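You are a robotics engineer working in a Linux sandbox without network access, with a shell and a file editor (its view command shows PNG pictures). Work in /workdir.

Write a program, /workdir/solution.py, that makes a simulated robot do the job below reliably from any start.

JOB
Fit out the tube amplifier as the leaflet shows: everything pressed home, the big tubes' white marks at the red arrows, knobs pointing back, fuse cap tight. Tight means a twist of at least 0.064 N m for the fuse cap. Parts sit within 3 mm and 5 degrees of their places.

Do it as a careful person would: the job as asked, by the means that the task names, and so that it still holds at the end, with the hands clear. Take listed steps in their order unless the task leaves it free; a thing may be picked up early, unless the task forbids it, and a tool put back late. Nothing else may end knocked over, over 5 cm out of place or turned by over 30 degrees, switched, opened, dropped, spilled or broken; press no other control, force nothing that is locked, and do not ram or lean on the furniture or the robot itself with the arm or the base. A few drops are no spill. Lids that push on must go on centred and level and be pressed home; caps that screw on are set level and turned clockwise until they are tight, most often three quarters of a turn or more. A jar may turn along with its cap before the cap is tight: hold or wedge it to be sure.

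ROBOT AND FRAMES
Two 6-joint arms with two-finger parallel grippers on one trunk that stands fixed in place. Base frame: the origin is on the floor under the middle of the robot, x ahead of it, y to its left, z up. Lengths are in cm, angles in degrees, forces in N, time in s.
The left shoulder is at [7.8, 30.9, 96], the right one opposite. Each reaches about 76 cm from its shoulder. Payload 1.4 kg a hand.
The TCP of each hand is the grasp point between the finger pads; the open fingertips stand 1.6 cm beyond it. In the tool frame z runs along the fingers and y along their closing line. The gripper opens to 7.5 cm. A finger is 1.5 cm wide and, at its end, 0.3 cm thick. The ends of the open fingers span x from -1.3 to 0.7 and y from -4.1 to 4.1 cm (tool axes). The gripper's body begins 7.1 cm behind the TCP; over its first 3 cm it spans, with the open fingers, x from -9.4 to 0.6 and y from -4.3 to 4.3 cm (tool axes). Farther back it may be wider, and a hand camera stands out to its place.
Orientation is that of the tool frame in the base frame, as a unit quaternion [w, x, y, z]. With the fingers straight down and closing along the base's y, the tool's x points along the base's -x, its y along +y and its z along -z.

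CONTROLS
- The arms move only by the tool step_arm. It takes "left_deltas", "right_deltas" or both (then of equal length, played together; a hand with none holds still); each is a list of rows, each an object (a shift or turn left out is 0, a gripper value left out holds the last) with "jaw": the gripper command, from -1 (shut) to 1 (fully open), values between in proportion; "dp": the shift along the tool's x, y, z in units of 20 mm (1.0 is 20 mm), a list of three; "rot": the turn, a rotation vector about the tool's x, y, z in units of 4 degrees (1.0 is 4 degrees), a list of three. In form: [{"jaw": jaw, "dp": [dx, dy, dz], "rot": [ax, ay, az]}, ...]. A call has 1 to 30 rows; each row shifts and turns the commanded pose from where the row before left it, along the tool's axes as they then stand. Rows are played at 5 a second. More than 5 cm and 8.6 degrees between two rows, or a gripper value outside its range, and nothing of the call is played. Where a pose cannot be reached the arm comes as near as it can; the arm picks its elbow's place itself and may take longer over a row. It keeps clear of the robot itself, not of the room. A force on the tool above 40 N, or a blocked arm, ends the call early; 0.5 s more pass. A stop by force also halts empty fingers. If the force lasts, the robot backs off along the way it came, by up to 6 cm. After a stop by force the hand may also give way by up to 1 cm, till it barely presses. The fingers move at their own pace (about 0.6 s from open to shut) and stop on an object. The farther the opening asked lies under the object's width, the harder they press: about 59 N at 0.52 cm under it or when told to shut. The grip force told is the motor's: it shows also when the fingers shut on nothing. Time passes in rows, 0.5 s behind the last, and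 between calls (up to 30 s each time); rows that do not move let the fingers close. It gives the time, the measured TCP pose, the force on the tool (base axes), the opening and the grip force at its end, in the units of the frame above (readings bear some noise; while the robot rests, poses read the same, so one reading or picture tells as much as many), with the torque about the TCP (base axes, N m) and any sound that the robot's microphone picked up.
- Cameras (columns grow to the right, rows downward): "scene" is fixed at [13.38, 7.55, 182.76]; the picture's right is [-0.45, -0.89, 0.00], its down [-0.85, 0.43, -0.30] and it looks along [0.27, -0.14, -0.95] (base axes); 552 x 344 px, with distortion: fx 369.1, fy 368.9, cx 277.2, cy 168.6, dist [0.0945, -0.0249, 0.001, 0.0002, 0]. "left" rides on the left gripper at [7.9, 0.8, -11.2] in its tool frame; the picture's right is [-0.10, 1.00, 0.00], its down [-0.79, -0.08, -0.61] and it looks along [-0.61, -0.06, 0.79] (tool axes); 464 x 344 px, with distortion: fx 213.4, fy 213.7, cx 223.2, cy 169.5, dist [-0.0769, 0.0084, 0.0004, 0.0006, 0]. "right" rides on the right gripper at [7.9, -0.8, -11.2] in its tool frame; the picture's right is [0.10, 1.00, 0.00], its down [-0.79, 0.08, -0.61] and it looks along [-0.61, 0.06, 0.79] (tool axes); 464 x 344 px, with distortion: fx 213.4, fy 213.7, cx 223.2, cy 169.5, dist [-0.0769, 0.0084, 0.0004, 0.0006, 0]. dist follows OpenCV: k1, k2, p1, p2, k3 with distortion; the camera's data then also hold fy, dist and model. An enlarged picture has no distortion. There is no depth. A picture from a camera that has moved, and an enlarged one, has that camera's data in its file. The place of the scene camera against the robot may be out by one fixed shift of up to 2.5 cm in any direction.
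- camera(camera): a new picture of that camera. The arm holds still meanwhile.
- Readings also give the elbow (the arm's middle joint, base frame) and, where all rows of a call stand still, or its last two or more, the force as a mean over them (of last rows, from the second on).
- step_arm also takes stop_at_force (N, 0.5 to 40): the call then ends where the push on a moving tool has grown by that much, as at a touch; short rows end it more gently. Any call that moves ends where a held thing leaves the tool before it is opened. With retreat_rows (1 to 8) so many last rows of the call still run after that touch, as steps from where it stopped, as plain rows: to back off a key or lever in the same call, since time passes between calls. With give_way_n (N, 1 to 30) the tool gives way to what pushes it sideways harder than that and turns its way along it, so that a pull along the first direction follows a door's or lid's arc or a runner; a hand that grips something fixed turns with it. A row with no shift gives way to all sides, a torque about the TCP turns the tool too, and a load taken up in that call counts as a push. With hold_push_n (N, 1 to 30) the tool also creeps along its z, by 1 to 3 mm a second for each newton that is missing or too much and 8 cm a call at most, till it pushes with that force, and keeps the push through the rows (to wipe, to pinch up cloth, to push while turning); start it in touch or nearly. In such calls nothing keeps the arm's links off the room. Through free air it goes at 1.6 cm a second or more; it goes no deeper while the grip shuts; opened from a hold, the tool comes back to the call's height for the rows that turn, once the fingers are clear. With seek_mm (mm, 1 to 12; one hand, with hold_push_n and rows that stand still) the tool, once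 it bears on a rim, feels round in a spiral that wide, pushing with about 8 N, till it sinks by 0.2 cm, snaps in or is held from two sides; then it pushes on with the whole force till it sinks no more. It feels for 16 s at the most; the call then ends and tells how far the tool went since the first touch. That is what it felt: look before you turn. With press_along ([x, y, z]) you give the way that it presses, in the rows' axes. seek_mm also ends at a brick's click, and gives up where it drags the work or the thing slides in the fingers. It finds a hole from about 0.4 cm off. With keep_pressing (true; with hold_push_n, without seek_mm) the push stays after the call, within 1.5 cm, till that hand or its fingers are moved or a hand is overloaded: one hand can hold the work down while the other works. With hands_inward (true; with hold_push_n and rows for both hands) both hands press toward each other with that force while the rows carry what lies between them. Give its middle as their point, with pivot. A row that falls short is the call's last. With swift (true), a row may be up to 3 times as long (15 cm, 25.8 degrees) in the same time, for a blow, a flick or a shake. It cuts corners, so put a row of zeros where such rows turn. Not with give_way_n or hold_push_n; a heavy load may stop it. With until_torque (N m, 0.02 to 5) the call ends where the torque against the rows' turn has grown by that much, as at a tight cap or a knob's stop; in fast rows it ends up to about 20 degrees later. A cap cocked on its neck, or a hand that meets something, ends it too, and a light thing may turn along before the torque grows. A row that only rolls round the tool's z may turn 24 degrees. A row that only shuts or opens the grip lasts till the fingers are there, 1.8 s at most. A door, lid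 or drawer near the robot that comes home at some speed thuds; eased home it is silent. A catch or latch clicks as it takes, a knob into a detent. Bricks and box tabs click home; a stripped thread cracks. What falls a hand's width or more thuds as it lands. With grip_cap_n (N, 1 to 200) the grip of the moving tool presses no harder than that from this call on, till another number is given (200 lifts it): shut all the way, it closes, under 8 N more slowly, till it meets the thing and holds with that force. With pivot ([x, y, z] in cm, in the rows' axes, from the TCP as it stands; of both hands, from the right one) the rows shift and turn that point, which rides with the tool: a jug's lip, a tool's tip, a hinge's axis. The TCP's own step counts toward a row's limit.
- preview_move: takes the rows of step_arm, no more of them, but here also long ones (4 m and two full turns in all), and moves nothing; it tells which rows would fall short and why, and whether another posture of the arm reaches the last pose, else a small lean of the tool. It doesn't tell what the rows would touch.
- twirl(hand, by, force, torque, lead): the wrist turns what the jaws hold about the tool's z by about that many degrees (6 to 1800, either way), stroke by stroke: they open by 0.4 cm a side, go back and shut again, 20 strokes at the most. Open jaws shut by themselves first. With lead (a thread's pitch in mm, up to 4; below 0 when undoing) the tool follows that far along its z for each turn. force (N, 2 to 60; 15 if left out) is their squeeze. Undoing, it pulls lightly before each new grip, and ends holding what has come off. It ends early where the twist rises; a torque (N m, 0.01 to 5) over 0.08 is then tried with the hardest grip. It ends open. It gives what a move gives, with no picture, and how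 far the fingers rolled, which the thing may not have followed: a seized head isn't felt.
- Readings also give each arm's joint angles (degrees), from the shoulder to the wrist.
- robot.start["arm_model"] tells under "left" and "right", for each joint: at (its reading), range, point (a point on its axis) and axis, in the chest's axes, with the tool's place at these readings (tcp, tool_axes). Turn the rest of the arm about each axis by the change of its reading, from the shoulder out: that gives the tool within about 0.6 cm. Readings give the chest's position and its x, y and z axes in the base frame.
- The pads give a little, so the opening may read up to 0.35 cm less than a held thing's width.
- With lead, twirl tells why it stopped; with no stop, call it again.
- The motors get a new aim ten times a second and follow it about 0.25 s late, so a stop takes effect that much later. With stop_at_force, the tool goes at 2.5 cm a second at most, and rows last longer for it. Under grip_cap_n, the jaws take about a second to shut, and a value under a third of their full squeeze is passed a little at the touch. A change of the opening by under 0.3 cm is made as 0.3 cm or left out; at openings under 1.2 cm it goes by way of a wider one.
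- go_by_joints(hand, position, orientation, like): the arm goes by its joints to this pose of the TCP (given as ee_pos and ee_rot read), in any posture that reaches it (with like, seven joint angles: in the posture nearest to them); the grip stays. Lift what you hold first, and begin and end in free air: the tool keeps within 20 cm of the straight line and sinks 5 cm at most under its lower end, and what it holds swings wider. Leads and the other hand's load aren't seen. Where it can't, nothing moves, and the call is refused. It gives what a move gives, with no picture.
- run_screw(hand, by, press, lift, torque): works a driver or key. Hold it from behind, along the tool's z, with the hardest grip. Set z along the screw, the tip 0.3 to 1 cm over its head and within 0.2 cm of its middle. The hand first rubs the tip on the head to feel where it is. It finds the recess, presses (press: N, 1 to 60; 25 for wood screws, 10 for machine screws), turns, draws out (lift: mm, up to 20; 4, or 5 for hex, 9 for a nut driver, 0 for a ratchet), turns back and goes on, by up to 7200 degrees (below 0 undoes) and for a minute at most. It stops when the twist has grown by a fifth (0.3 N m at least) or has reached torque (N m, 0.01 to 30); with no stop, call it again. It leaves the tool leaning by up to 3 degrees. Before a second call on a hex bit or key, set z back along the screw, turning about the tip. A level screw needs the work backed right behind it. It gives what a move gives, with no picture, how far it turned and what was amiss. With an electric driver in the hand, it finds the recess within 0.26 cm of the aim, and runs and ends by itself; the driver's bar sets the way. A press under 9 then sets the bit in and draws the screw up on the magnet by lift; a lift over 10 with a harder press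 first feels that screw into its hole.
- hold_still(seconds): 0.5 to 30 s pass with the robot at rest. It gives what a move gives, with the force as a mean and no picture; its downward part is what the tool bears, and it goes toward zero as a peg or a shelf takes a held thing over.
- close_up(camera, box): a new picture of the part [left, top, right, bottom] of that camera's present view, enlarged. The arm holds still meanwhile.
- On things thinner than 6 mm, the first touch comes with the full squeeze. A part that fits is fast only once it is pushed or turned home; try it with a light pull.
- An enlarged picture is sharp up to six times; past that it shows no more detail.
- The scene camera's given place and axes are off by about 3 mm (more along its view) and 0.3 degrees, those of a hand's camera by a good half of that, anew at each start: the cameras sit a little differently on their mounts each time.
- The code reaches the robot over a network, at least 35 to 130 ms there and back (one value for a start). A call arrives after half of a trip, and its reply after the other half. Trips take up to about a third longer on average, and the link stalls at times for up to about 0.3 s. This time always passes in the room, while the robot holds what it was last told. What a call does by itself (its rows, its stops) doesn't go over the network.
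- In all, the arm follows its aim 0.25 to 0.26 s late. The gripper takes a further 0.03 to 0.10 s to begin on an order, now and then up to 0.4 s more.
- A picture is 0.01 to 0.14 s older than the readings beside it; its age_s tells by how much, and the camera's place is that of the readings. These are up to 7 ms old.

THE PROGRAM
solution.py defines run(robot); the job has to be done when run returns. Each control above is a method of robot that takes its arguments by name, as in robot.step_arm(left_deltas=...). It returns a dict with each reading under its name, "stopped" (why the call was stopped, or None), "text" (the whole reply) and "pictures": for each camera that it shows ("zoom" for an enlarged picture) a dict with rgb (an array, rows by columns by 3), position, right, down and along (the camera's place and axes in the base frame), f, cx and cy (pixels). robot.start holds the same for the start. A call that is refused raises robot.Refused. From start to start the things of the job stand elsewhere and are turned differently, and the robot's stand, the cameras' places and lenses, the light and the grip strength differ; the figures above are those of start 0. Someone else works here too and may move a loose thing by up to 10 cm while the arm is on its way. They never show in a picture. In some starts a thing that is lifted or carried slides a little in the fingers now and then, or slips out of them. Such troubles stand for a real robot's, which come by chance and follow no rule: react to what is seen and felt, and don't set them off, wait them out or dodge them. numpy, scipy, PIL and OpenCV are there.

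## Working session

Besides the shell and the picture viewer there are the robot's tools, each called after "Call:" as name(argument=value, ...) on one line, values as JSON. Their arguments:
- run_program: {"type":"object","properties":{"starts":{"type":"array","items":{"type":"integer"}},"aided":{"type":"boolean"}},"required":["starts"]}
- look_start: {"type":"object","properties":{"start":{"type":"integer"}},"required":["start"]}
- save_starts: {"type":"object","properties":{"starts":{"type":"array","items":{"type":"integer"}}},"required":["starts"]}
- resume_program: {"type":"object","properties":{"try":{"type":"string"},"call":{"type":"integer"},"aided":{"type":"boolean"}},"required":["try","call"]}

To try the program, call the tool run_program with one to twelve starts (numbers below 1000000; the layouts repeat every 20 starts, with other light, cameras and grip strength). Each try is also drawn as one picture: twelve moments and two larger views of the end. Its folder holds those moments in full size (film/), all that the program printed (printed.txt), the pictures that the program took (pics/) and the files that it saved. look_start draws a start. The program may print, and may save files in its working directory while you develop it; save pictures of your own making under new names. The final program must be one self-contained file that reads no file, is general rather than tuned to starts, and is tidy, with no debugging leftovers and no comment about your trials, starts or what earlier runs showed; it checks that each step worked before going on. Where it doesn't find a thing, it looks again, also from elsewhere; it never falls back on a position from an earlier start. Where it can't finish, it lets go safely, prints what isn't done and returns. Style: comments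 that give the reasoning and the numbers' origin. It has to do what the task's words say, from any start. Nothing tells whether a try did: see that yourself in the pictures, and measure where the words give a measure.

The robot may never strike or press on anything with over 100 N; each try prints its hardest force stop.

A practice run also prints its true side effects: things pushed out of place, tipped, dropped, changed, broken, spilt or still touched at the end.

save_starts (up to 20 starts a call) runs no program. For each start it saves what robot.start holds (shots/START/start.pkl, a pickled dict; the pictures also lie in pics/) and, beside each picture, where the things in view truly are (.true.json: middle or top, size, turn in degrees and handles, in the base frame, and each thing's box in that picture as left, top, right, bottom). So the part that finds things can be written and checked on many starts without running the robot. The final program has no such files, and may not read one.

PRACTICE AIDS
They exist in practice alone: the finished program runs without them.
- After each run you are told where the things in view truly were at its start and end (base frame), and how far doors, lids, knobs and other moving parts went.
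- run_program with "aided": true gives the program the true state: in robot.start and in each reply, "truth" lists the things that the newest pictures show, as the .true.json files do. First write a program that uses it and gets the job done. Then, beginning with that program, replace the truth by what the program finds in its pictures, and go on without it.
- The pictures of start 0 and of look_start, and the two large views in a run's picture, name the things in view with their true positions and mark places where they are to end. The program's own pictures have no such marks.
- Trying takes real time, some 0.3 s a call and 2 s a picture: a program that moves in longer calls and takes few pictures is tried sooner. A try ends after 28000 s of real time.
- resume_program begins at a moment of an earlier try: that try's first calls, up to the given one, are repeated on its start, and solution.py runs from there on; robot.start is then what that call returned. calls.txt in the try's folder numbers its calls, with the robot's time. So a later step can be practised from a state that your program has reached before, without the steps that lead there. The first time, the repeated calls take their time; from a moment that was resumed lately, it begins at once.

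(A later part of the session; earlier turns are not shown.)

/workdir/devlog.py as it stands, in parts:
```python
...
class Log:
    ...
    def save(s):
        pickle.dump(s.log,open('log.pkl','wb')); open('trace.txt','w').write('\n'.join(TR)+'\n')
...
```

Call:
run_program(starts=[210,211,212,213,214,215,216,217,218,219])

```text
start 210: the program ran to its end; ended at 1207 s after 800 calls; force stops 0; side effects: none; picture: runs/058_start210/film.png
truly, at the start (base frame, cm): rectifier tube middle [53.0, 30.0, 79.6], turned -55.0 degrees; output tube middle [45.5, 22.5, 80.7], turned -140.0 degrees; driver tube middle [59.5, -21.5, 78.6], turned -90.0 degrees; driver tube middle [59.5, -26.7, 78.6], turned -90.0 degrees; driver tube middle [59.5, -31.9, 78.6], turned -90.0 degrees; tube shield middle [52.0, -21.1, 78.4], turned -90.0 degrees; tube shield middle [52.0, -26.7, 78.4], turned -90.0 degrees; tube shield middle [52.0, -32.3, 78.4], turned -90.0 degrees; fuse cap middle [60.0, 24.0, 76.6], turned -90.0 degrees; pointer knob middle [43.7, -12.8, 76.4], turned -65.0 degrees; pointer knob middle [43.7, -18.6, 76.4], turned -130.0 degrees; pointer knob middle [43.7, -24.4, 76.4], turned -25.0 degrees; pointer knob middle [43.7, -30.2, 76.4], turned -105.0 degrees
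truly, at the end (base frame, cm): rectifier tube middle [58.1, 13.0, 84.5], turned -89.0 degrees; output tube middle [58.1, 6.5, 85.6], turned -90.0 degrees; output tube middle [58.1, 0.0, 85.6], turned -91.0 degrees; tube shield middle [58.1, -12.5, 83.4], turned -90.0 degrees; tube shield middle [58.1, -6.5, 83.4], turned -90.0 degrees; tube shield middle [64.1, -12.5, 83.4], turned -89.0 degrees; fuse cap middle [51.5, 13.0, 83.0], turned -87.0 degrees; pointer knob middle [51.5, 4.5, 81.7], turned -90.0 degrees; pointer knob middle [51.5, -1.0, 81.7], turned -90.0 degrees; pointer knob middle [51.5, -6.5, 81.7], turned -90.0 degrees; pointer knob middle [51.5, -12.0, 81.7], turned -89.0 degrees
All parts are home and the fuse cap is tight.

start 211: the program ran to its end; ended at 1227 s after 804 calls; force stops 0; side effects: none; picture: runs/058_start211/film.png
truly, at the start (base frame, cm): rectifier tube middle [53.0, 30.0, 79.6], turned -55.0 degrees; output tube middle [45.5, 22.5, 80.7], turned -140.0 degrees; output tube middle [45.5, 30.0, 80.7], turned -70.0 degrees; driver tube middle [59.5, -21.5, 78.6], turned -90.0 degrees; driver tube middle [59.5, -26.7, 78.6], turned -90.0 degrees; driver tube middle [59.5, -31.9, 78.6], turned -90.0 degrees; tube shield middle [52.0, -21.1, 78.4], turned -90.0 degrees; tube shield middle [52.0, -26.7, 78.4], turned -90.0 degrees; tube shield middle [52.0, -32.3, 78.4], turned -90.0 degrees; fuse cap middle [60.0, 24.0, 76.6], turned -90.0 degrees; pointer knob middle [43.7, -12.8, 76.4], turned -65.0 degrees; pointer knob middle [43.7, -18.6, 76.4], turned -130.0 degrees; pointer knob middle [43.7, -24.4, 76.4], turned -25.0 degrees; pointer knob middle [43.7, -30.2, 76.4], turned -105.0 degrees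; amplifier kit board middle [55.0, 0.0, 75.7], turned -90.0 degrees; amplifier chassis middle [58.0, 0.0, 81.2], turned -90.0 degrees
truly, at the end (base frame, cm): rectifier tube middle [58.1, 13.0, 84.5], turned -89.0 degrees; output tube middle [58.1, 6.5, 85.6], turned -91.0 degrees; output tube middle [58.1, 0.0, 85.6], turned -90.0 degrees; tube shield middle [58.1, -12.5, 83.4], turned -90.0 degrees; tube shield middle [58.1, -6.5, 83.4], turned -89.0 degrees; tube shield middle [64.1, -12.5, 83.4], turned -89.0 degrees; fuse cap middle [51.5, 13.0, 83.0], turned -88.0 degrees; pointer knob middle [51.5, -6.5, 81.7], turned -90.0 degrees; pointer knob middle [51.5, -1.0, 81.7], turned -91.0 degrees; pointer knob middle [51.5, -12.0, 81.7], turned -90.0 degrees; pointer knob middle [51.5, 4.5, 81.7], turned -89.0 degrees
All parts are home and the fuse cap is tight.

start 212: the program ran to its end; ended at 1127 s after 749 calls; force stops 0; side effects: none; picture: runs/058_start212/film.png
truly, at the start (base frame, cm): rectifier tube middle [53.0, 30.0, 79.6], turned -55.0 degrees; output tube middle [45.5, 22.5, 80.7], turned -140.0 degrees; output tube middle [45.5, 30.0, 80.7], turned -70.0 degrees; driver tube middle [59.5, -21.5, 78.6], turned -90.0 degrees; driver tube middle [59.5, -26.7, 78.6], turned -90.0 degrees; driver tube middle [59.5, -31.9, 78.6], turned -90.0 degrees; tube shield middle [52.0, -21.1, 78.4], turned -90.0 degrees; tube shield middle [52.0, -26.7, 78.4], turned -90.0 degrees; tube shield middle [52.0, -32.3, 78.4], turned -90.0 degrees; fuse cap middle [60.0, 24.0, 76.6], turned -90.0 degrees; pointer knob middle [43.7, -12.8, 76.4], turned -65.0 degrees; pointer knob middle [43.7, -18.6, 76.4], turned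 -130.0 degrees; pointer knob middle [43.7, -24.4, 76.4], turned -25.0 degrees; pointer knob middle [43.7, -30.2, 76.4], turned -105.0 degrees
truly, at the end (base frame, cm): rectifier tube middle [58.1, 13.0, 84.5], turned -89.0 degrees; output tube middle [58.1, 6.5, 85.6], turned -91.0 degrees; output tube middle [58.1, 0.0, 85.6], turned -90.0 degrees; tube shield middle [58.1, -12.5, 83.4], turned -90.0 degrees; tube shield middle [58.1, -6.5, 83.4], turned -89.0 degrees; tube shield middle [64.1, -12.5, 83.4], turned -90.0 degrees; fuse cap middle [51.5, 13.0, 83.0], turned -86.0 degrees; pointer knob middle [51.5, 4.5, 81.7], turned -89.0 degrees; pointer knob middle [51.5, -12.0, 81.7], turned -90.0 degrees; pointer knob middle [51.5, -6.5, 81.7], turned -90.0 degrees; pointer knob middle [51.5, -1.0, 81.7], turned -90.0 degrees
All parts are home and the fuse cap is tight.

start 213: the program ran to its end; ended at 1214 s after 790 calls; force stops 0; side effects: none; picture: runs/058_start213/film.png
truly, at the start (base frame, cm): rectifier tube middle [53.0, 30.0, 79.6], turned -55.0 degrees; output tube middle [45.5, 22.5, 80.7], turned -140.0 degrees; output tube middle [45.5, 30.0, 80.7], turned -70.0 degrees; driver tube middle [59.5, -21.5, 78.6], turned -90.0 degrees; driver tube middle [59.5, -26.7, 78.6], turned -90.0 degrees; driver tube middle [59.5, -31.9, 78.6], turned -90.0 degrees; tube shield middle [52.0, -21.1, 78.4], turned -90.0 degrees; tube shield middle [52.0, -26.7, 78.4], turned -90.0 degrees; tube shield middle [52.0, -32.3, 78.4], turned -90.0 degrees; fuse cap middle [60.0, 24.0, 76.6], turned -90.0 degrees; pointer knob middle [43.7, -12.8, 76.4], turned -65.0 degrees; pointer knob middle [43.7, -18.6, 76.4],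 turned -130.0 degrees; pointer knob middle [43.7, -24.4, 76.4], turned -25.0 degrees
truly, at the end (base frame, cm): rectifier tube middle [58.1, 13.0, 84.5], turned -89.0 degrees; output tube middle [58.1, 6.5, 85.6], turned -91.0 degrees; output tube middle [58.1, 0.0, 85.6], turned -91.0 degrees; tube shield middle [58.1, -12.5, 83.4], turned -90.0 degrees; tube shield middle [58.1, -6.5, 83.4], turned -90.0 degrees; tube shield middle [64.1, -12.5, 83.4], turned -90.0 degrees; fuse cap middle [51.5, 13.0, 83.0], turned -89.0 degrees; pointer knob middle [51.5, -1.0, 81.7], turned -90.0 degrees; pointer knob middle [51.5, 4.5, 81.7], turned -91.0 degrees; pointer knob middle [51.5, -12.0, 81.7], turned -90.0 degrees; pointer knob middle [51.5, -6.5, 81.7], turned -90.0 degrees
All parts are home and the fuse cap is tight.

start 214: the program ran to its end; ended at 1189 s after 784 calls; force stops 0; side effects: none; picture: runs/058_start214/film.png
truly, at the start (base frame, cm): rectifier tube middle [53.0, 30.0, 79.6], turned -55.0 degrees; output tube middle [45.5, 22.5, 80.7], turned -140.0 degrees; output tube middle [45.5, 30.0, 80.7], turned -70.0 degrees; driver tube middle [59.5, -21.5, 78.6], turned -90.0 degrees; driver tube middle [59.5, -26.7, 78.6], turned -90.0 degrees; driver tube middle [59.5, -31.9, 78.6], turned -90.0 degrees; tube shield middle [52.0, -21.1, 78.4], turned -90.0 degrees; tube shield middle [52.0, -26.7, 78.4], turned -90.0 degrees; tube shield middle [52.0, -32.3, 78.4], turned -90.0 degrees; fuse cap middle [60.0, 24.0, 76.6], turned -90.0 degrees; pointer knob middle [43.7, -12.8, 76.4], turned -65.0 degrees; pointer knob middle [43.7, -18.6, 76.4], turned -130.0 degrees; pointer knob middle [43.7, -24.4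, 76.4], turned -25.0 degrees
truly, at the end (base frame, cm): rectifier tube middle [58.1, 13.0, 84.5], turned -89.0 degrees; output tube middle [58.1, 6.5, 85.6], turned -91.0 degrees; output tube middle [58.1, 0.0, 85.6], turned -90.0 degrees; tube shield middle [58.1, -12.5, 83.4], turned -87.0 degrees; tube shield middle [58.1, -6.5, 83.4], turned -90.0 degrees; tube shield middle [64.1, -12.5, 83.4], turned -90.0 degrees; fuse cap middle [51.5, 13.0, 83.0], turned -89.0 degrees; pointer knob middle [51.5, -1.0, 81.7], turned -89.0 degrees; pointer knob middle [51.5, -12.0, 81.7], turned -90.0 degrees; pointer knob middle [51.5, 4.5, 81.7], turned -91.0 degrees; pointer knob middle [51.5, -6.5, 81.7], turned -90.0 degrees
All parts are home and the fuse cap is tight.

start 215: the program ran to its end; ended at 1243 s after 822 calls; force stops 0; side effects: none; picture: runs/058_start215/film.png
truly, at the start (base frame, cm): rectifier tube middle [53.0, 30.0, 79.6], turned -55.0 degrees; output tube middle [45.5, 22.5, 80.7], turned -140.0 degrees; output tube middle [45.5, 30.0, 80.7], turned -70.0 degrees; driver tube middle [59.5, -21.5, 78.6], turned -90.0 degrees; driver tube middle [59.5, -26.7, 78.6], turned -90.0 degrees; driver tube middle [59.5, -31.9, 78.6], turned -90.0 degrees; tube shield middle [52.0, -21.1, 78.4], turned -90.0 degrees; tube shield middle [52.0, -26.7, 78.4], turned -90.0 degrees; tube shield middle [52.0, -32.3, 78.4], turned -90.0 degrees; fuse cap middle [60.0, 24.0, 76.6], turned -90.0 degrees; pointer knob middle [43.7, -12.8, 76.4], turned -65.0 degrees; pointer knob middle [43.7, -18.6, 76.4], turned -130.0 degrees; pointer knob middle [43.7, -24.4, 76.4], turned -25.0 degrees; pointer knob middle [43.7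, -30.2, 76.4], turned -105.0 degrees
truly, at the end (base frame, cm): rectifier tube middle [58.1, 13.0, 84.5], turned -92.0 degrees; output tube middle [58.1, 6.5, 85.6], turned -91.0 degrees; output tube middle [58.1, 0.0, 85.6], turned -91.0 degrees; tube shield middle [58.1, -12.5, 83.4], turned -90.0 degrees; tube shield middle [58.1, -6.5, 83.4], turned -95.0 degrees; tube shield middle [64.1, -12.5, 83.4], turned -89.0 degrees; fuse cap middle [51.5, 13.0, 83.0], turned -89.0 degrees; pointer knob middle [51.5, -6.5, 81.7], turned -89.0 degrees; pointer knob middle [51.5, -1.0, 81.7], turned -90.0 degrees; pointer knob middle [51.5, 4.5, 81.7], turned -91.0 degrees; pointer knob middle [51.5, -12.0, 81.7], turned -90.0 degrees
All parts are home and the fuse cap is tight.

start 216: the program ran to its end; ended at 1181 s after 766 calls; force stops 0; side effects: none; picture: runs/058_start216/film.png
truly, at the start (base frame, cm): rectifier tube middle [53.0, 30.0, 79.6], turned -55.0 degrees; output tube middle [45.5, 22.5, 80.7], turned -140.0 degrees; output tube middle [45.5, 30.0, 80.7], turned -70.0 degrees; driver tube middle [59.5, -21.5, 78.6], turned -90.0 degrees; driver tube middle [59.5, -26.7, 78.6], turned -90.0 degrees; driver tube middle [59.5, -31.9, 78.6], turned -90.0 degrees; tube shield middle [52.0, -21.1, 78.4], turned -90.0 degrees; tube shield middle [52.0, -26.7, 78.4], turned -90.0 degrees; tube shield middle [52.0, -32.3, 78.4], turned -90.0 degrees; fuse cap middle [60.0, 24.0, 76.6], turned -90.0 degrees; pointer knob middle [43.7, -12.8, 76.4], turned -65.0 degrees; pointer knob middle [43.7, -18.6, 76.4], turned -130.0 degrees; pointer knob middle [43.7, -24.4, 76.4], turned -25.0 degrees; pointer knob middle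 [43.7, -30.2, 76.4], turned -105.0 degrees; amplifier kit board middle [55.0, 0.0, 75.7], turned -90.0 degrees; amplifier chassis middle [58.0, 0.0, 81.2], turned -90.0 degrees
truly, at the end (base frame, cm): rectifier tube middle [58.1, 13.0, 84.5], turned -89.0 degrees; output tube middle [58.1, 6.5, 85.6], turned -90.0 degrees; output tube middle [58.1, 0.0, 85.6], turned -91.0 degrees; tube shield middle [58.1, -12.5, 83.4], turned -89.0 degrees; tube shield middle [58.1, -6.5, 83.4], turned -84.0 degrees; tube shield middle [64.1, -12.5, 83.4], turned -93.0 degrees; fuse cap middle [51.5, 13.0, 83.0], turned -90.0 degrees; pointer knob middle [51.5, 4.5, 81.7], turned -90.0 degrees; pointer knob middle [51.5, -12.0, 81.7], turned -90.0 degrees; pointer knob middle [51.5, -1.0, 81.7], turned -90.0 degrees; pointer knob middle [51.5, -6.5, 81.7], turned -90.0 degrees
All parts are home and the fuse cap is tight.

start 217: the program ran to its end; ended at 1235 s after 812 calls; force stops 0; side effects: none; picture: runs/058_start217/film.png
truly, at the start (base frame, cm): rectifier tube middle [53.0, 30.0, 79.6], turned -55.0 degrees; output tube middle [45.5, 22.5, 80.7], turned -140.0 degrees; output tube middle [45.5, 30.0, 80.7], turned -70.0 degrees; driver tube middle [59.5, -21.5, 78.6], turned -90.0 degrees; driver tube middle [59.5, -26.7, 78.6], turned -90.0 degrees; driver tube middle [59.5, -31.9, 78.6], turned -90.0 degrees; tube shield middle [52.0, -21.1, 78.4], turned -90.0 degrees; tube shield middle [52.0, -26.7, 78.4], turned -90.0 degrees; tube shield middle [52.0, -32.3, 78.4], turned -90.0 degrees; fuse cap middle [60.0, 24.0, 76.6], turned -90.0 degrees; pointer knob middle [43.7, -12.8, 76.4], turned -65.0 degrees; pointer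 knob middle [43.7, -18.6, 76.4], turned -130.0 degrees; pointer knob middle [43.7, -24.4, 76.4], turned -25.0 degrees; pointer knob middle [43.7, -30.2, 76.4], turned -105.0 degrees; amplifier kit board middle [55.0, 0.0, 75.7], turned -90.0 degrees; amplifier chassis middle [58.0, 0.0, 81.2], turned -90.0 degrees
truly, at the end (base frame, cm): rectifier tube middle [58.1, 13.0, 84.5], turned -89.0 degrees; output tube middle [58.1, 6.5, 85.6], turned -91.0 degrees; output tube middle [58.1, 0.0, 85.6], turned -90.0 degrees; tube shield middle [58.1, -12.5, 83.4], turned -89.0 degrees; tube shield middle [58.1, -6.5, 83.4], turned -90.0 degrees; tube shield middle [64.1, -12.5, 83.4], turned -89.0 degrees; fuse cap middle [51.5, 13.0, 83.0], turned -89.0 degrees; pointer knob middle [51.5, -1.0, 81.7], turned -90.0 degrees; pointer knob middle [51.5, 4.5, 81.7], turned -90.0 degrees; pointer knob middle [51.5, -12.0, 81.7], turned -90.0 degrees; pointer knob middle [51.5, -6.5, 81.7], turned -90.0 degrees
All parts are home and the fuse cap is tight.

start 218: the program ran to its end; ended at 1129 s after 744 calls; force stops 0; side effects: none; picture: runs/058_start218/film.png
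truly, at the start (base frame, cm): rectifier tube middle [53.0, 30.0, 79.6], turned -55.0 degrees; output tube middle [45.5, 22.5, 80.7], turned -140.0 degrees; output tube middle [45.5, 30.0, 80.7], turned -70.0 degrees; driver tube middle [59.5, -21.5, 78.6], turned -90.0 degrees; driver tube middle [59.5, -26.7, 78.6], turned -90.0 degrees; driver tube middle [59.5, -31.9, 78.6], turned -90.0 degrees; tube shield middle [52.0, -21.1, 78.4], turned -90.0 degrees; tube shield middle [52.0, -26.7, 78.4], turned -90.0 degrees; tube shield middle [52.0, -32.3, 78.4], turned -90.0 degrees; fuse cap middle [60.0, 24.0, 76.6], turned -90.0 degrees; pointer knob middle [43.7, -12.8, 76.4], turned -65.0 degrees; pointer knob middle [43.7, -18.6, 76.4], turned -130.0 degrees; pointer knob middle [43.7, -24.4, 76.4], turned -25.0 degrees; pointer knob middle [43.7, -30.2, 76.4], turned -105.0 degrees
truly, at the end (base frame, cm): rectifier tube middle [58.1, 13.0, 84.5], turned -90.0 degrees; output tube middle [58.1, 6.5, 85.6], turned -90.0 degrees; output tube middle [58.1, 0.0, 85.6], turned -91.0 degrees; tube shield middle [58.1, -12.5, 83.4], turned -90.0 degrees; tube shield middle [58.1, -6.5, 83.4], turned -90.0 degrees; tube shield middle [64.1, -12.5, 83.4], turned -90.0 degrees; fuse cap middle [51.5, 13.0, 83.0], turned -90.0 degrees; pointer knob middle [51.5, 4.5, 81.7], turned -90.0 degrees; pointer knob middle [51.5, -12.0, 81.7], turned -90.0 degrees; pointer knob middle [51.5, -1.0, 81.7], turned -89.0 degrees; pointer knob middle [51.5, -6.5, 81.7], turned -90.0 degrees
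All parts are home and the fuse cap is tight.

start 219: the program ran to its end; ended at 1248 s after 849 calls; force stops 0; side effects: none; picture: runs/058_start219/film.png
truly, at the start (base frame, cm): rectifier tube middle [53.0, 30.0, 79.6], turned -55.0 degrees; output tube middle [45.5, 22.5, 80.7], turned -140.0 degrees; output tube middle [45.5, 30.0, 80.7], turned -70.0 degrees; driver tube middle [59.5, -21.5, 78.6], turned -90.0 degrees; driver tube middle [59.5, -26.7, 78.6], turned -90.0 degrees; driver tube middle [59.5, -31.9, 78.6], turned -90.0 degrees; tube shield middle [52.0, -21.1, 78.4], turned -90.0 degrees; tube shield middle [52.0, -26.7, 78.4], turned -90.0 degrees; tube shield middle [52.0, -32.3, 78.4], turned -90.0 degrees; fuse cap middle [60.0, 24.0, 76.6], turned -90.0 degrees; pointer knob middle [43.7, -12.8, 76.4], turned -65.0 degrees; pointer knob middle [43.7, -18.6, 76.4], turned -130.0 degrees; pointer knob middle [43.7, -24.4, 76.4], turned -25.0 degrees; pointer knob middle [43.7, -30.2, 76.4], turned -105.0 degrees
truly, at the end (base frame, cm): rectifier tube middle [58.1, 13.0, 84.5], turned -90.0 degrees; output tube middle [58.1, 6.5, 85.6], turned -90.0 degrees; output tube middle [58.1, 0.0, 85.6], turned -90.0 degrees; tube shield middle [58.1, -12.5, 83.4], turned -90.0 degrees; tube shield middle [58.1, -6.5, 83.4], turned -91.0 degrees; tube shield middle [64.1, -12.5, 83.4], turned -88.0 degrees; fuse cap middle [51.5, 13.0, 83.0], turned -85.0 degrees; pointer knob middle [51.5, -1.0, 81.7], turned -90.0 degrees; pointer knob middle [51.5, 4.5, 81.7], turned -90.0 degrees; pointer knob middle [51.5, -12.0, 81.7], turned -89.0 degrees; pointer knob middle [51.5, -6.5, 81.7], turned -90.0 degrees
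All parts are home and the fuse cap is tight.
```

```bash
cd /workdir; cmp solution.py /tmp/final_v3.py && echo same-file; ls runs/058_start219; head -5 runs/058_start219/calls.txt | cut -c1-200; for d in runs/058_start*; do echo "$d calls $(wc -l < $d/calls.txt) left-tool $(grep -c -i 'left the tool' $d/calls.txt) stopped $(grep -c -i 'stop' $d/calls.txt) thud $(grep -c -i thud $d/calls.txt) snap $(grep -c -i snap $d/calls.txt) | $(cat $d/printed.txt)"; done; grep -n -E "open\(|pickle|truth|\.json" solution.py
```

```text
same-file
calls.txt
film
film.png
pics
printed.txt
solution.py
1 5.0 s step_arm
2 5.0 s camera
3 5.1 s close_up
4 5.5 s close_up
5 5.6 s close_up
runs/058_start210 calls 800 left-tool 0 stopped 0 thud 0 snap 0 | All parts are home and the fuse cap is tight.
runs/058_start211 calls 804 left-tool 0 stopped 0 thud 0 snap 0 | All parts are home and the fuse cap is tight.
runs/058_start212 calls 749 left-tool 0 stopped 0 thud 0 snap 0 | All parts are home and the fuse cap is tight.
runs/058_start213 calls 790 left-tool 0 stopped 0 thud 0 snap 0 | All parts are home and the fuse cap is tight.
runs/058_start214 calls 784 left-tool 0 stopped 0 thud 0 snap 0 | All parts are home and the fuse cap is tight.
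runs/058_start215 calls 822 left-tool 0 stopped 0 thud 0 snap 0 | All parts are home and the fuse cap is tight.
runs/058_start216 calls 766 left-tool 0 stopped 0 thud 0 snap 0 | All parts are home and the fuse cap is tight.
runs/058_start217 calls 812 left-tool 0 stopped 0 thud 0 snap 0 | All parts are home and the fuse cap is tight.
runs/058_start218 calls 744 left-tool 0 stopped 0 thud 0 snap 0 | All parts are home and the fuse cap is tight.
runs/058_start219 calls 849 left-tool 0 stopped 0 thud 0 snap 0 | All parts are home and the fuse cap is tight.
```

View /workdir/runs/058_start219/film.png

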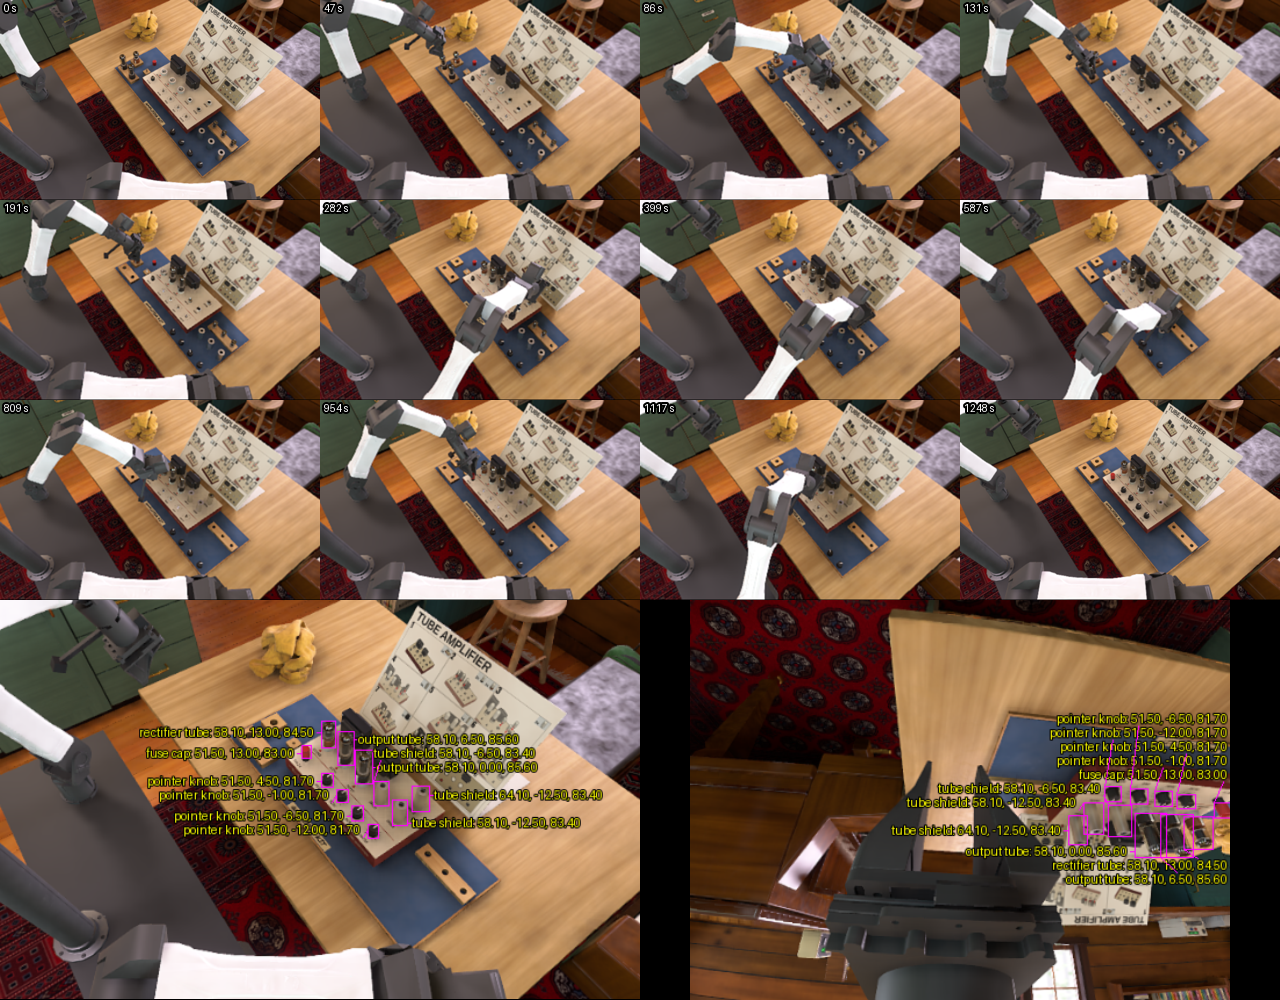

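```bash
cd /workdir; ls runs/058_start219/film; python3 - <<'EOF'
import glob,numpy as np
from PIL import Image,ImageDraw
ims=[]
for d in sorted(glob.glob('runs/058_start*')):
    rows=[l.split() for l in open(d+'/calls.txt')]
    # a search for missing parts shows as a long run of close-ups without a move between them
    runs=[];n=0
    for r in rows:
        if r[3]=='step_arm':
            if n>=7: runs.append((round(t),n))
            n=0
        else: n+=1; t=float(r[1])
    print(d[-3:],runs)
    f=sorted(glob.glob(d+'/film/*.png')); f=[x for x in f if 'end' not in x] or f
    im=Image.open(f[11] if len(f)>11 else f[-1]).convert('RGB'); ImageDraw.Draw(im).text((4,4),d[-3:],fill=(255,255,0)); ims.append(im)
w,h=ims[0].size; S=Image.new('RGB',(w*3,h*4))
for i,im in enumerate(ims): S.paste(im.resize((w,h)),(i%3*w,i//3*h))
S.save('v/final_ends.png'); print(S.size)
EOF
```

```text
00_0s.png
01_47s.png
02_86s.png
03_131s.png
04_191s.png
05_282s.png
06_399s.png
07_587s.png
08_809s.png
09_954s.png
10_1117s.png
11_1248s.png
210 [(28, 13), (37, 13), (49, 12), (53, 10), (63, 8)]
211 [(15, 13), (25, 13), (38, 11), (42, 12), (48, 10), (56, 10), (68, 12), (78, 12), (91, 8)]
212 [(14, 14), (18, 13), (35, 12), (38, 10)]
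213 [(15, 14), (24, 13), (36, 11), (39, 10), (49, 8)]
214 [(15, 14), (23, 13), (34, 11), (37, 10)]
215 [(14, 13), (23, 14), (36, 12), (40, 10)]
216 [(14, 14), (22, 13), (32, 11), (36, 10), (47, 8)]
217 [(15, 14), (23, 13), (34, 11), (37, 10)]
218 [(14, 13), (22, 13), (36, 12), (39, 10), (49, 8)]
219 [(14, 14), (22, 14), (34, 11), (37, 10), (48, 8), (1058, 7)]
(1920, 1600)
```

View /workdir/v/final_ends.png

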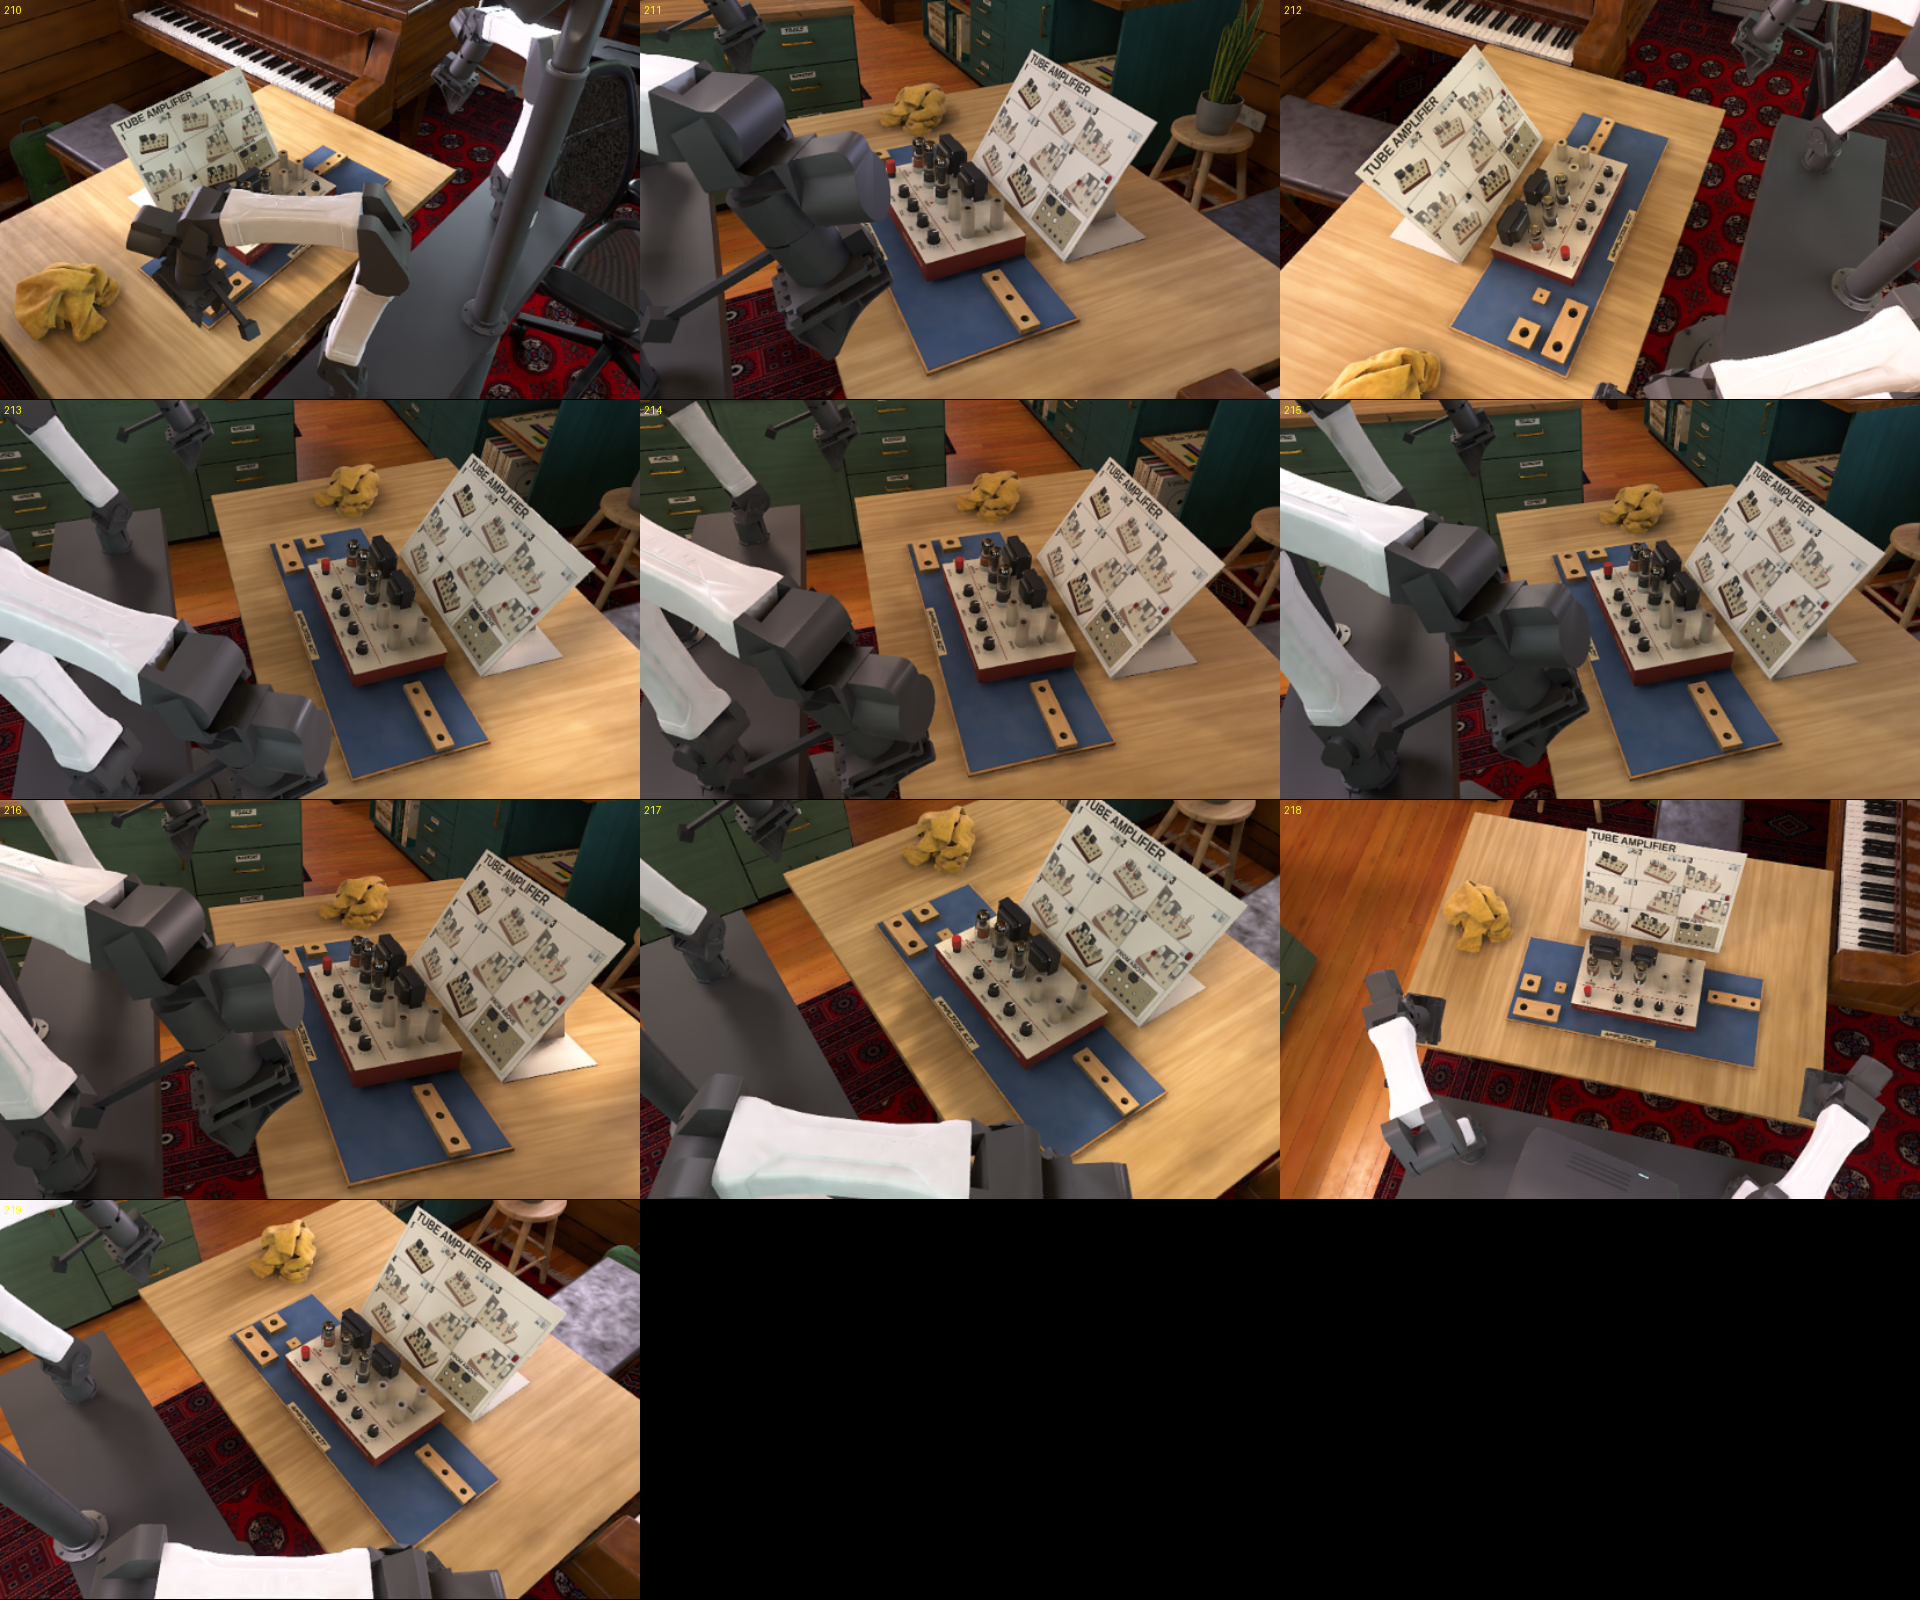

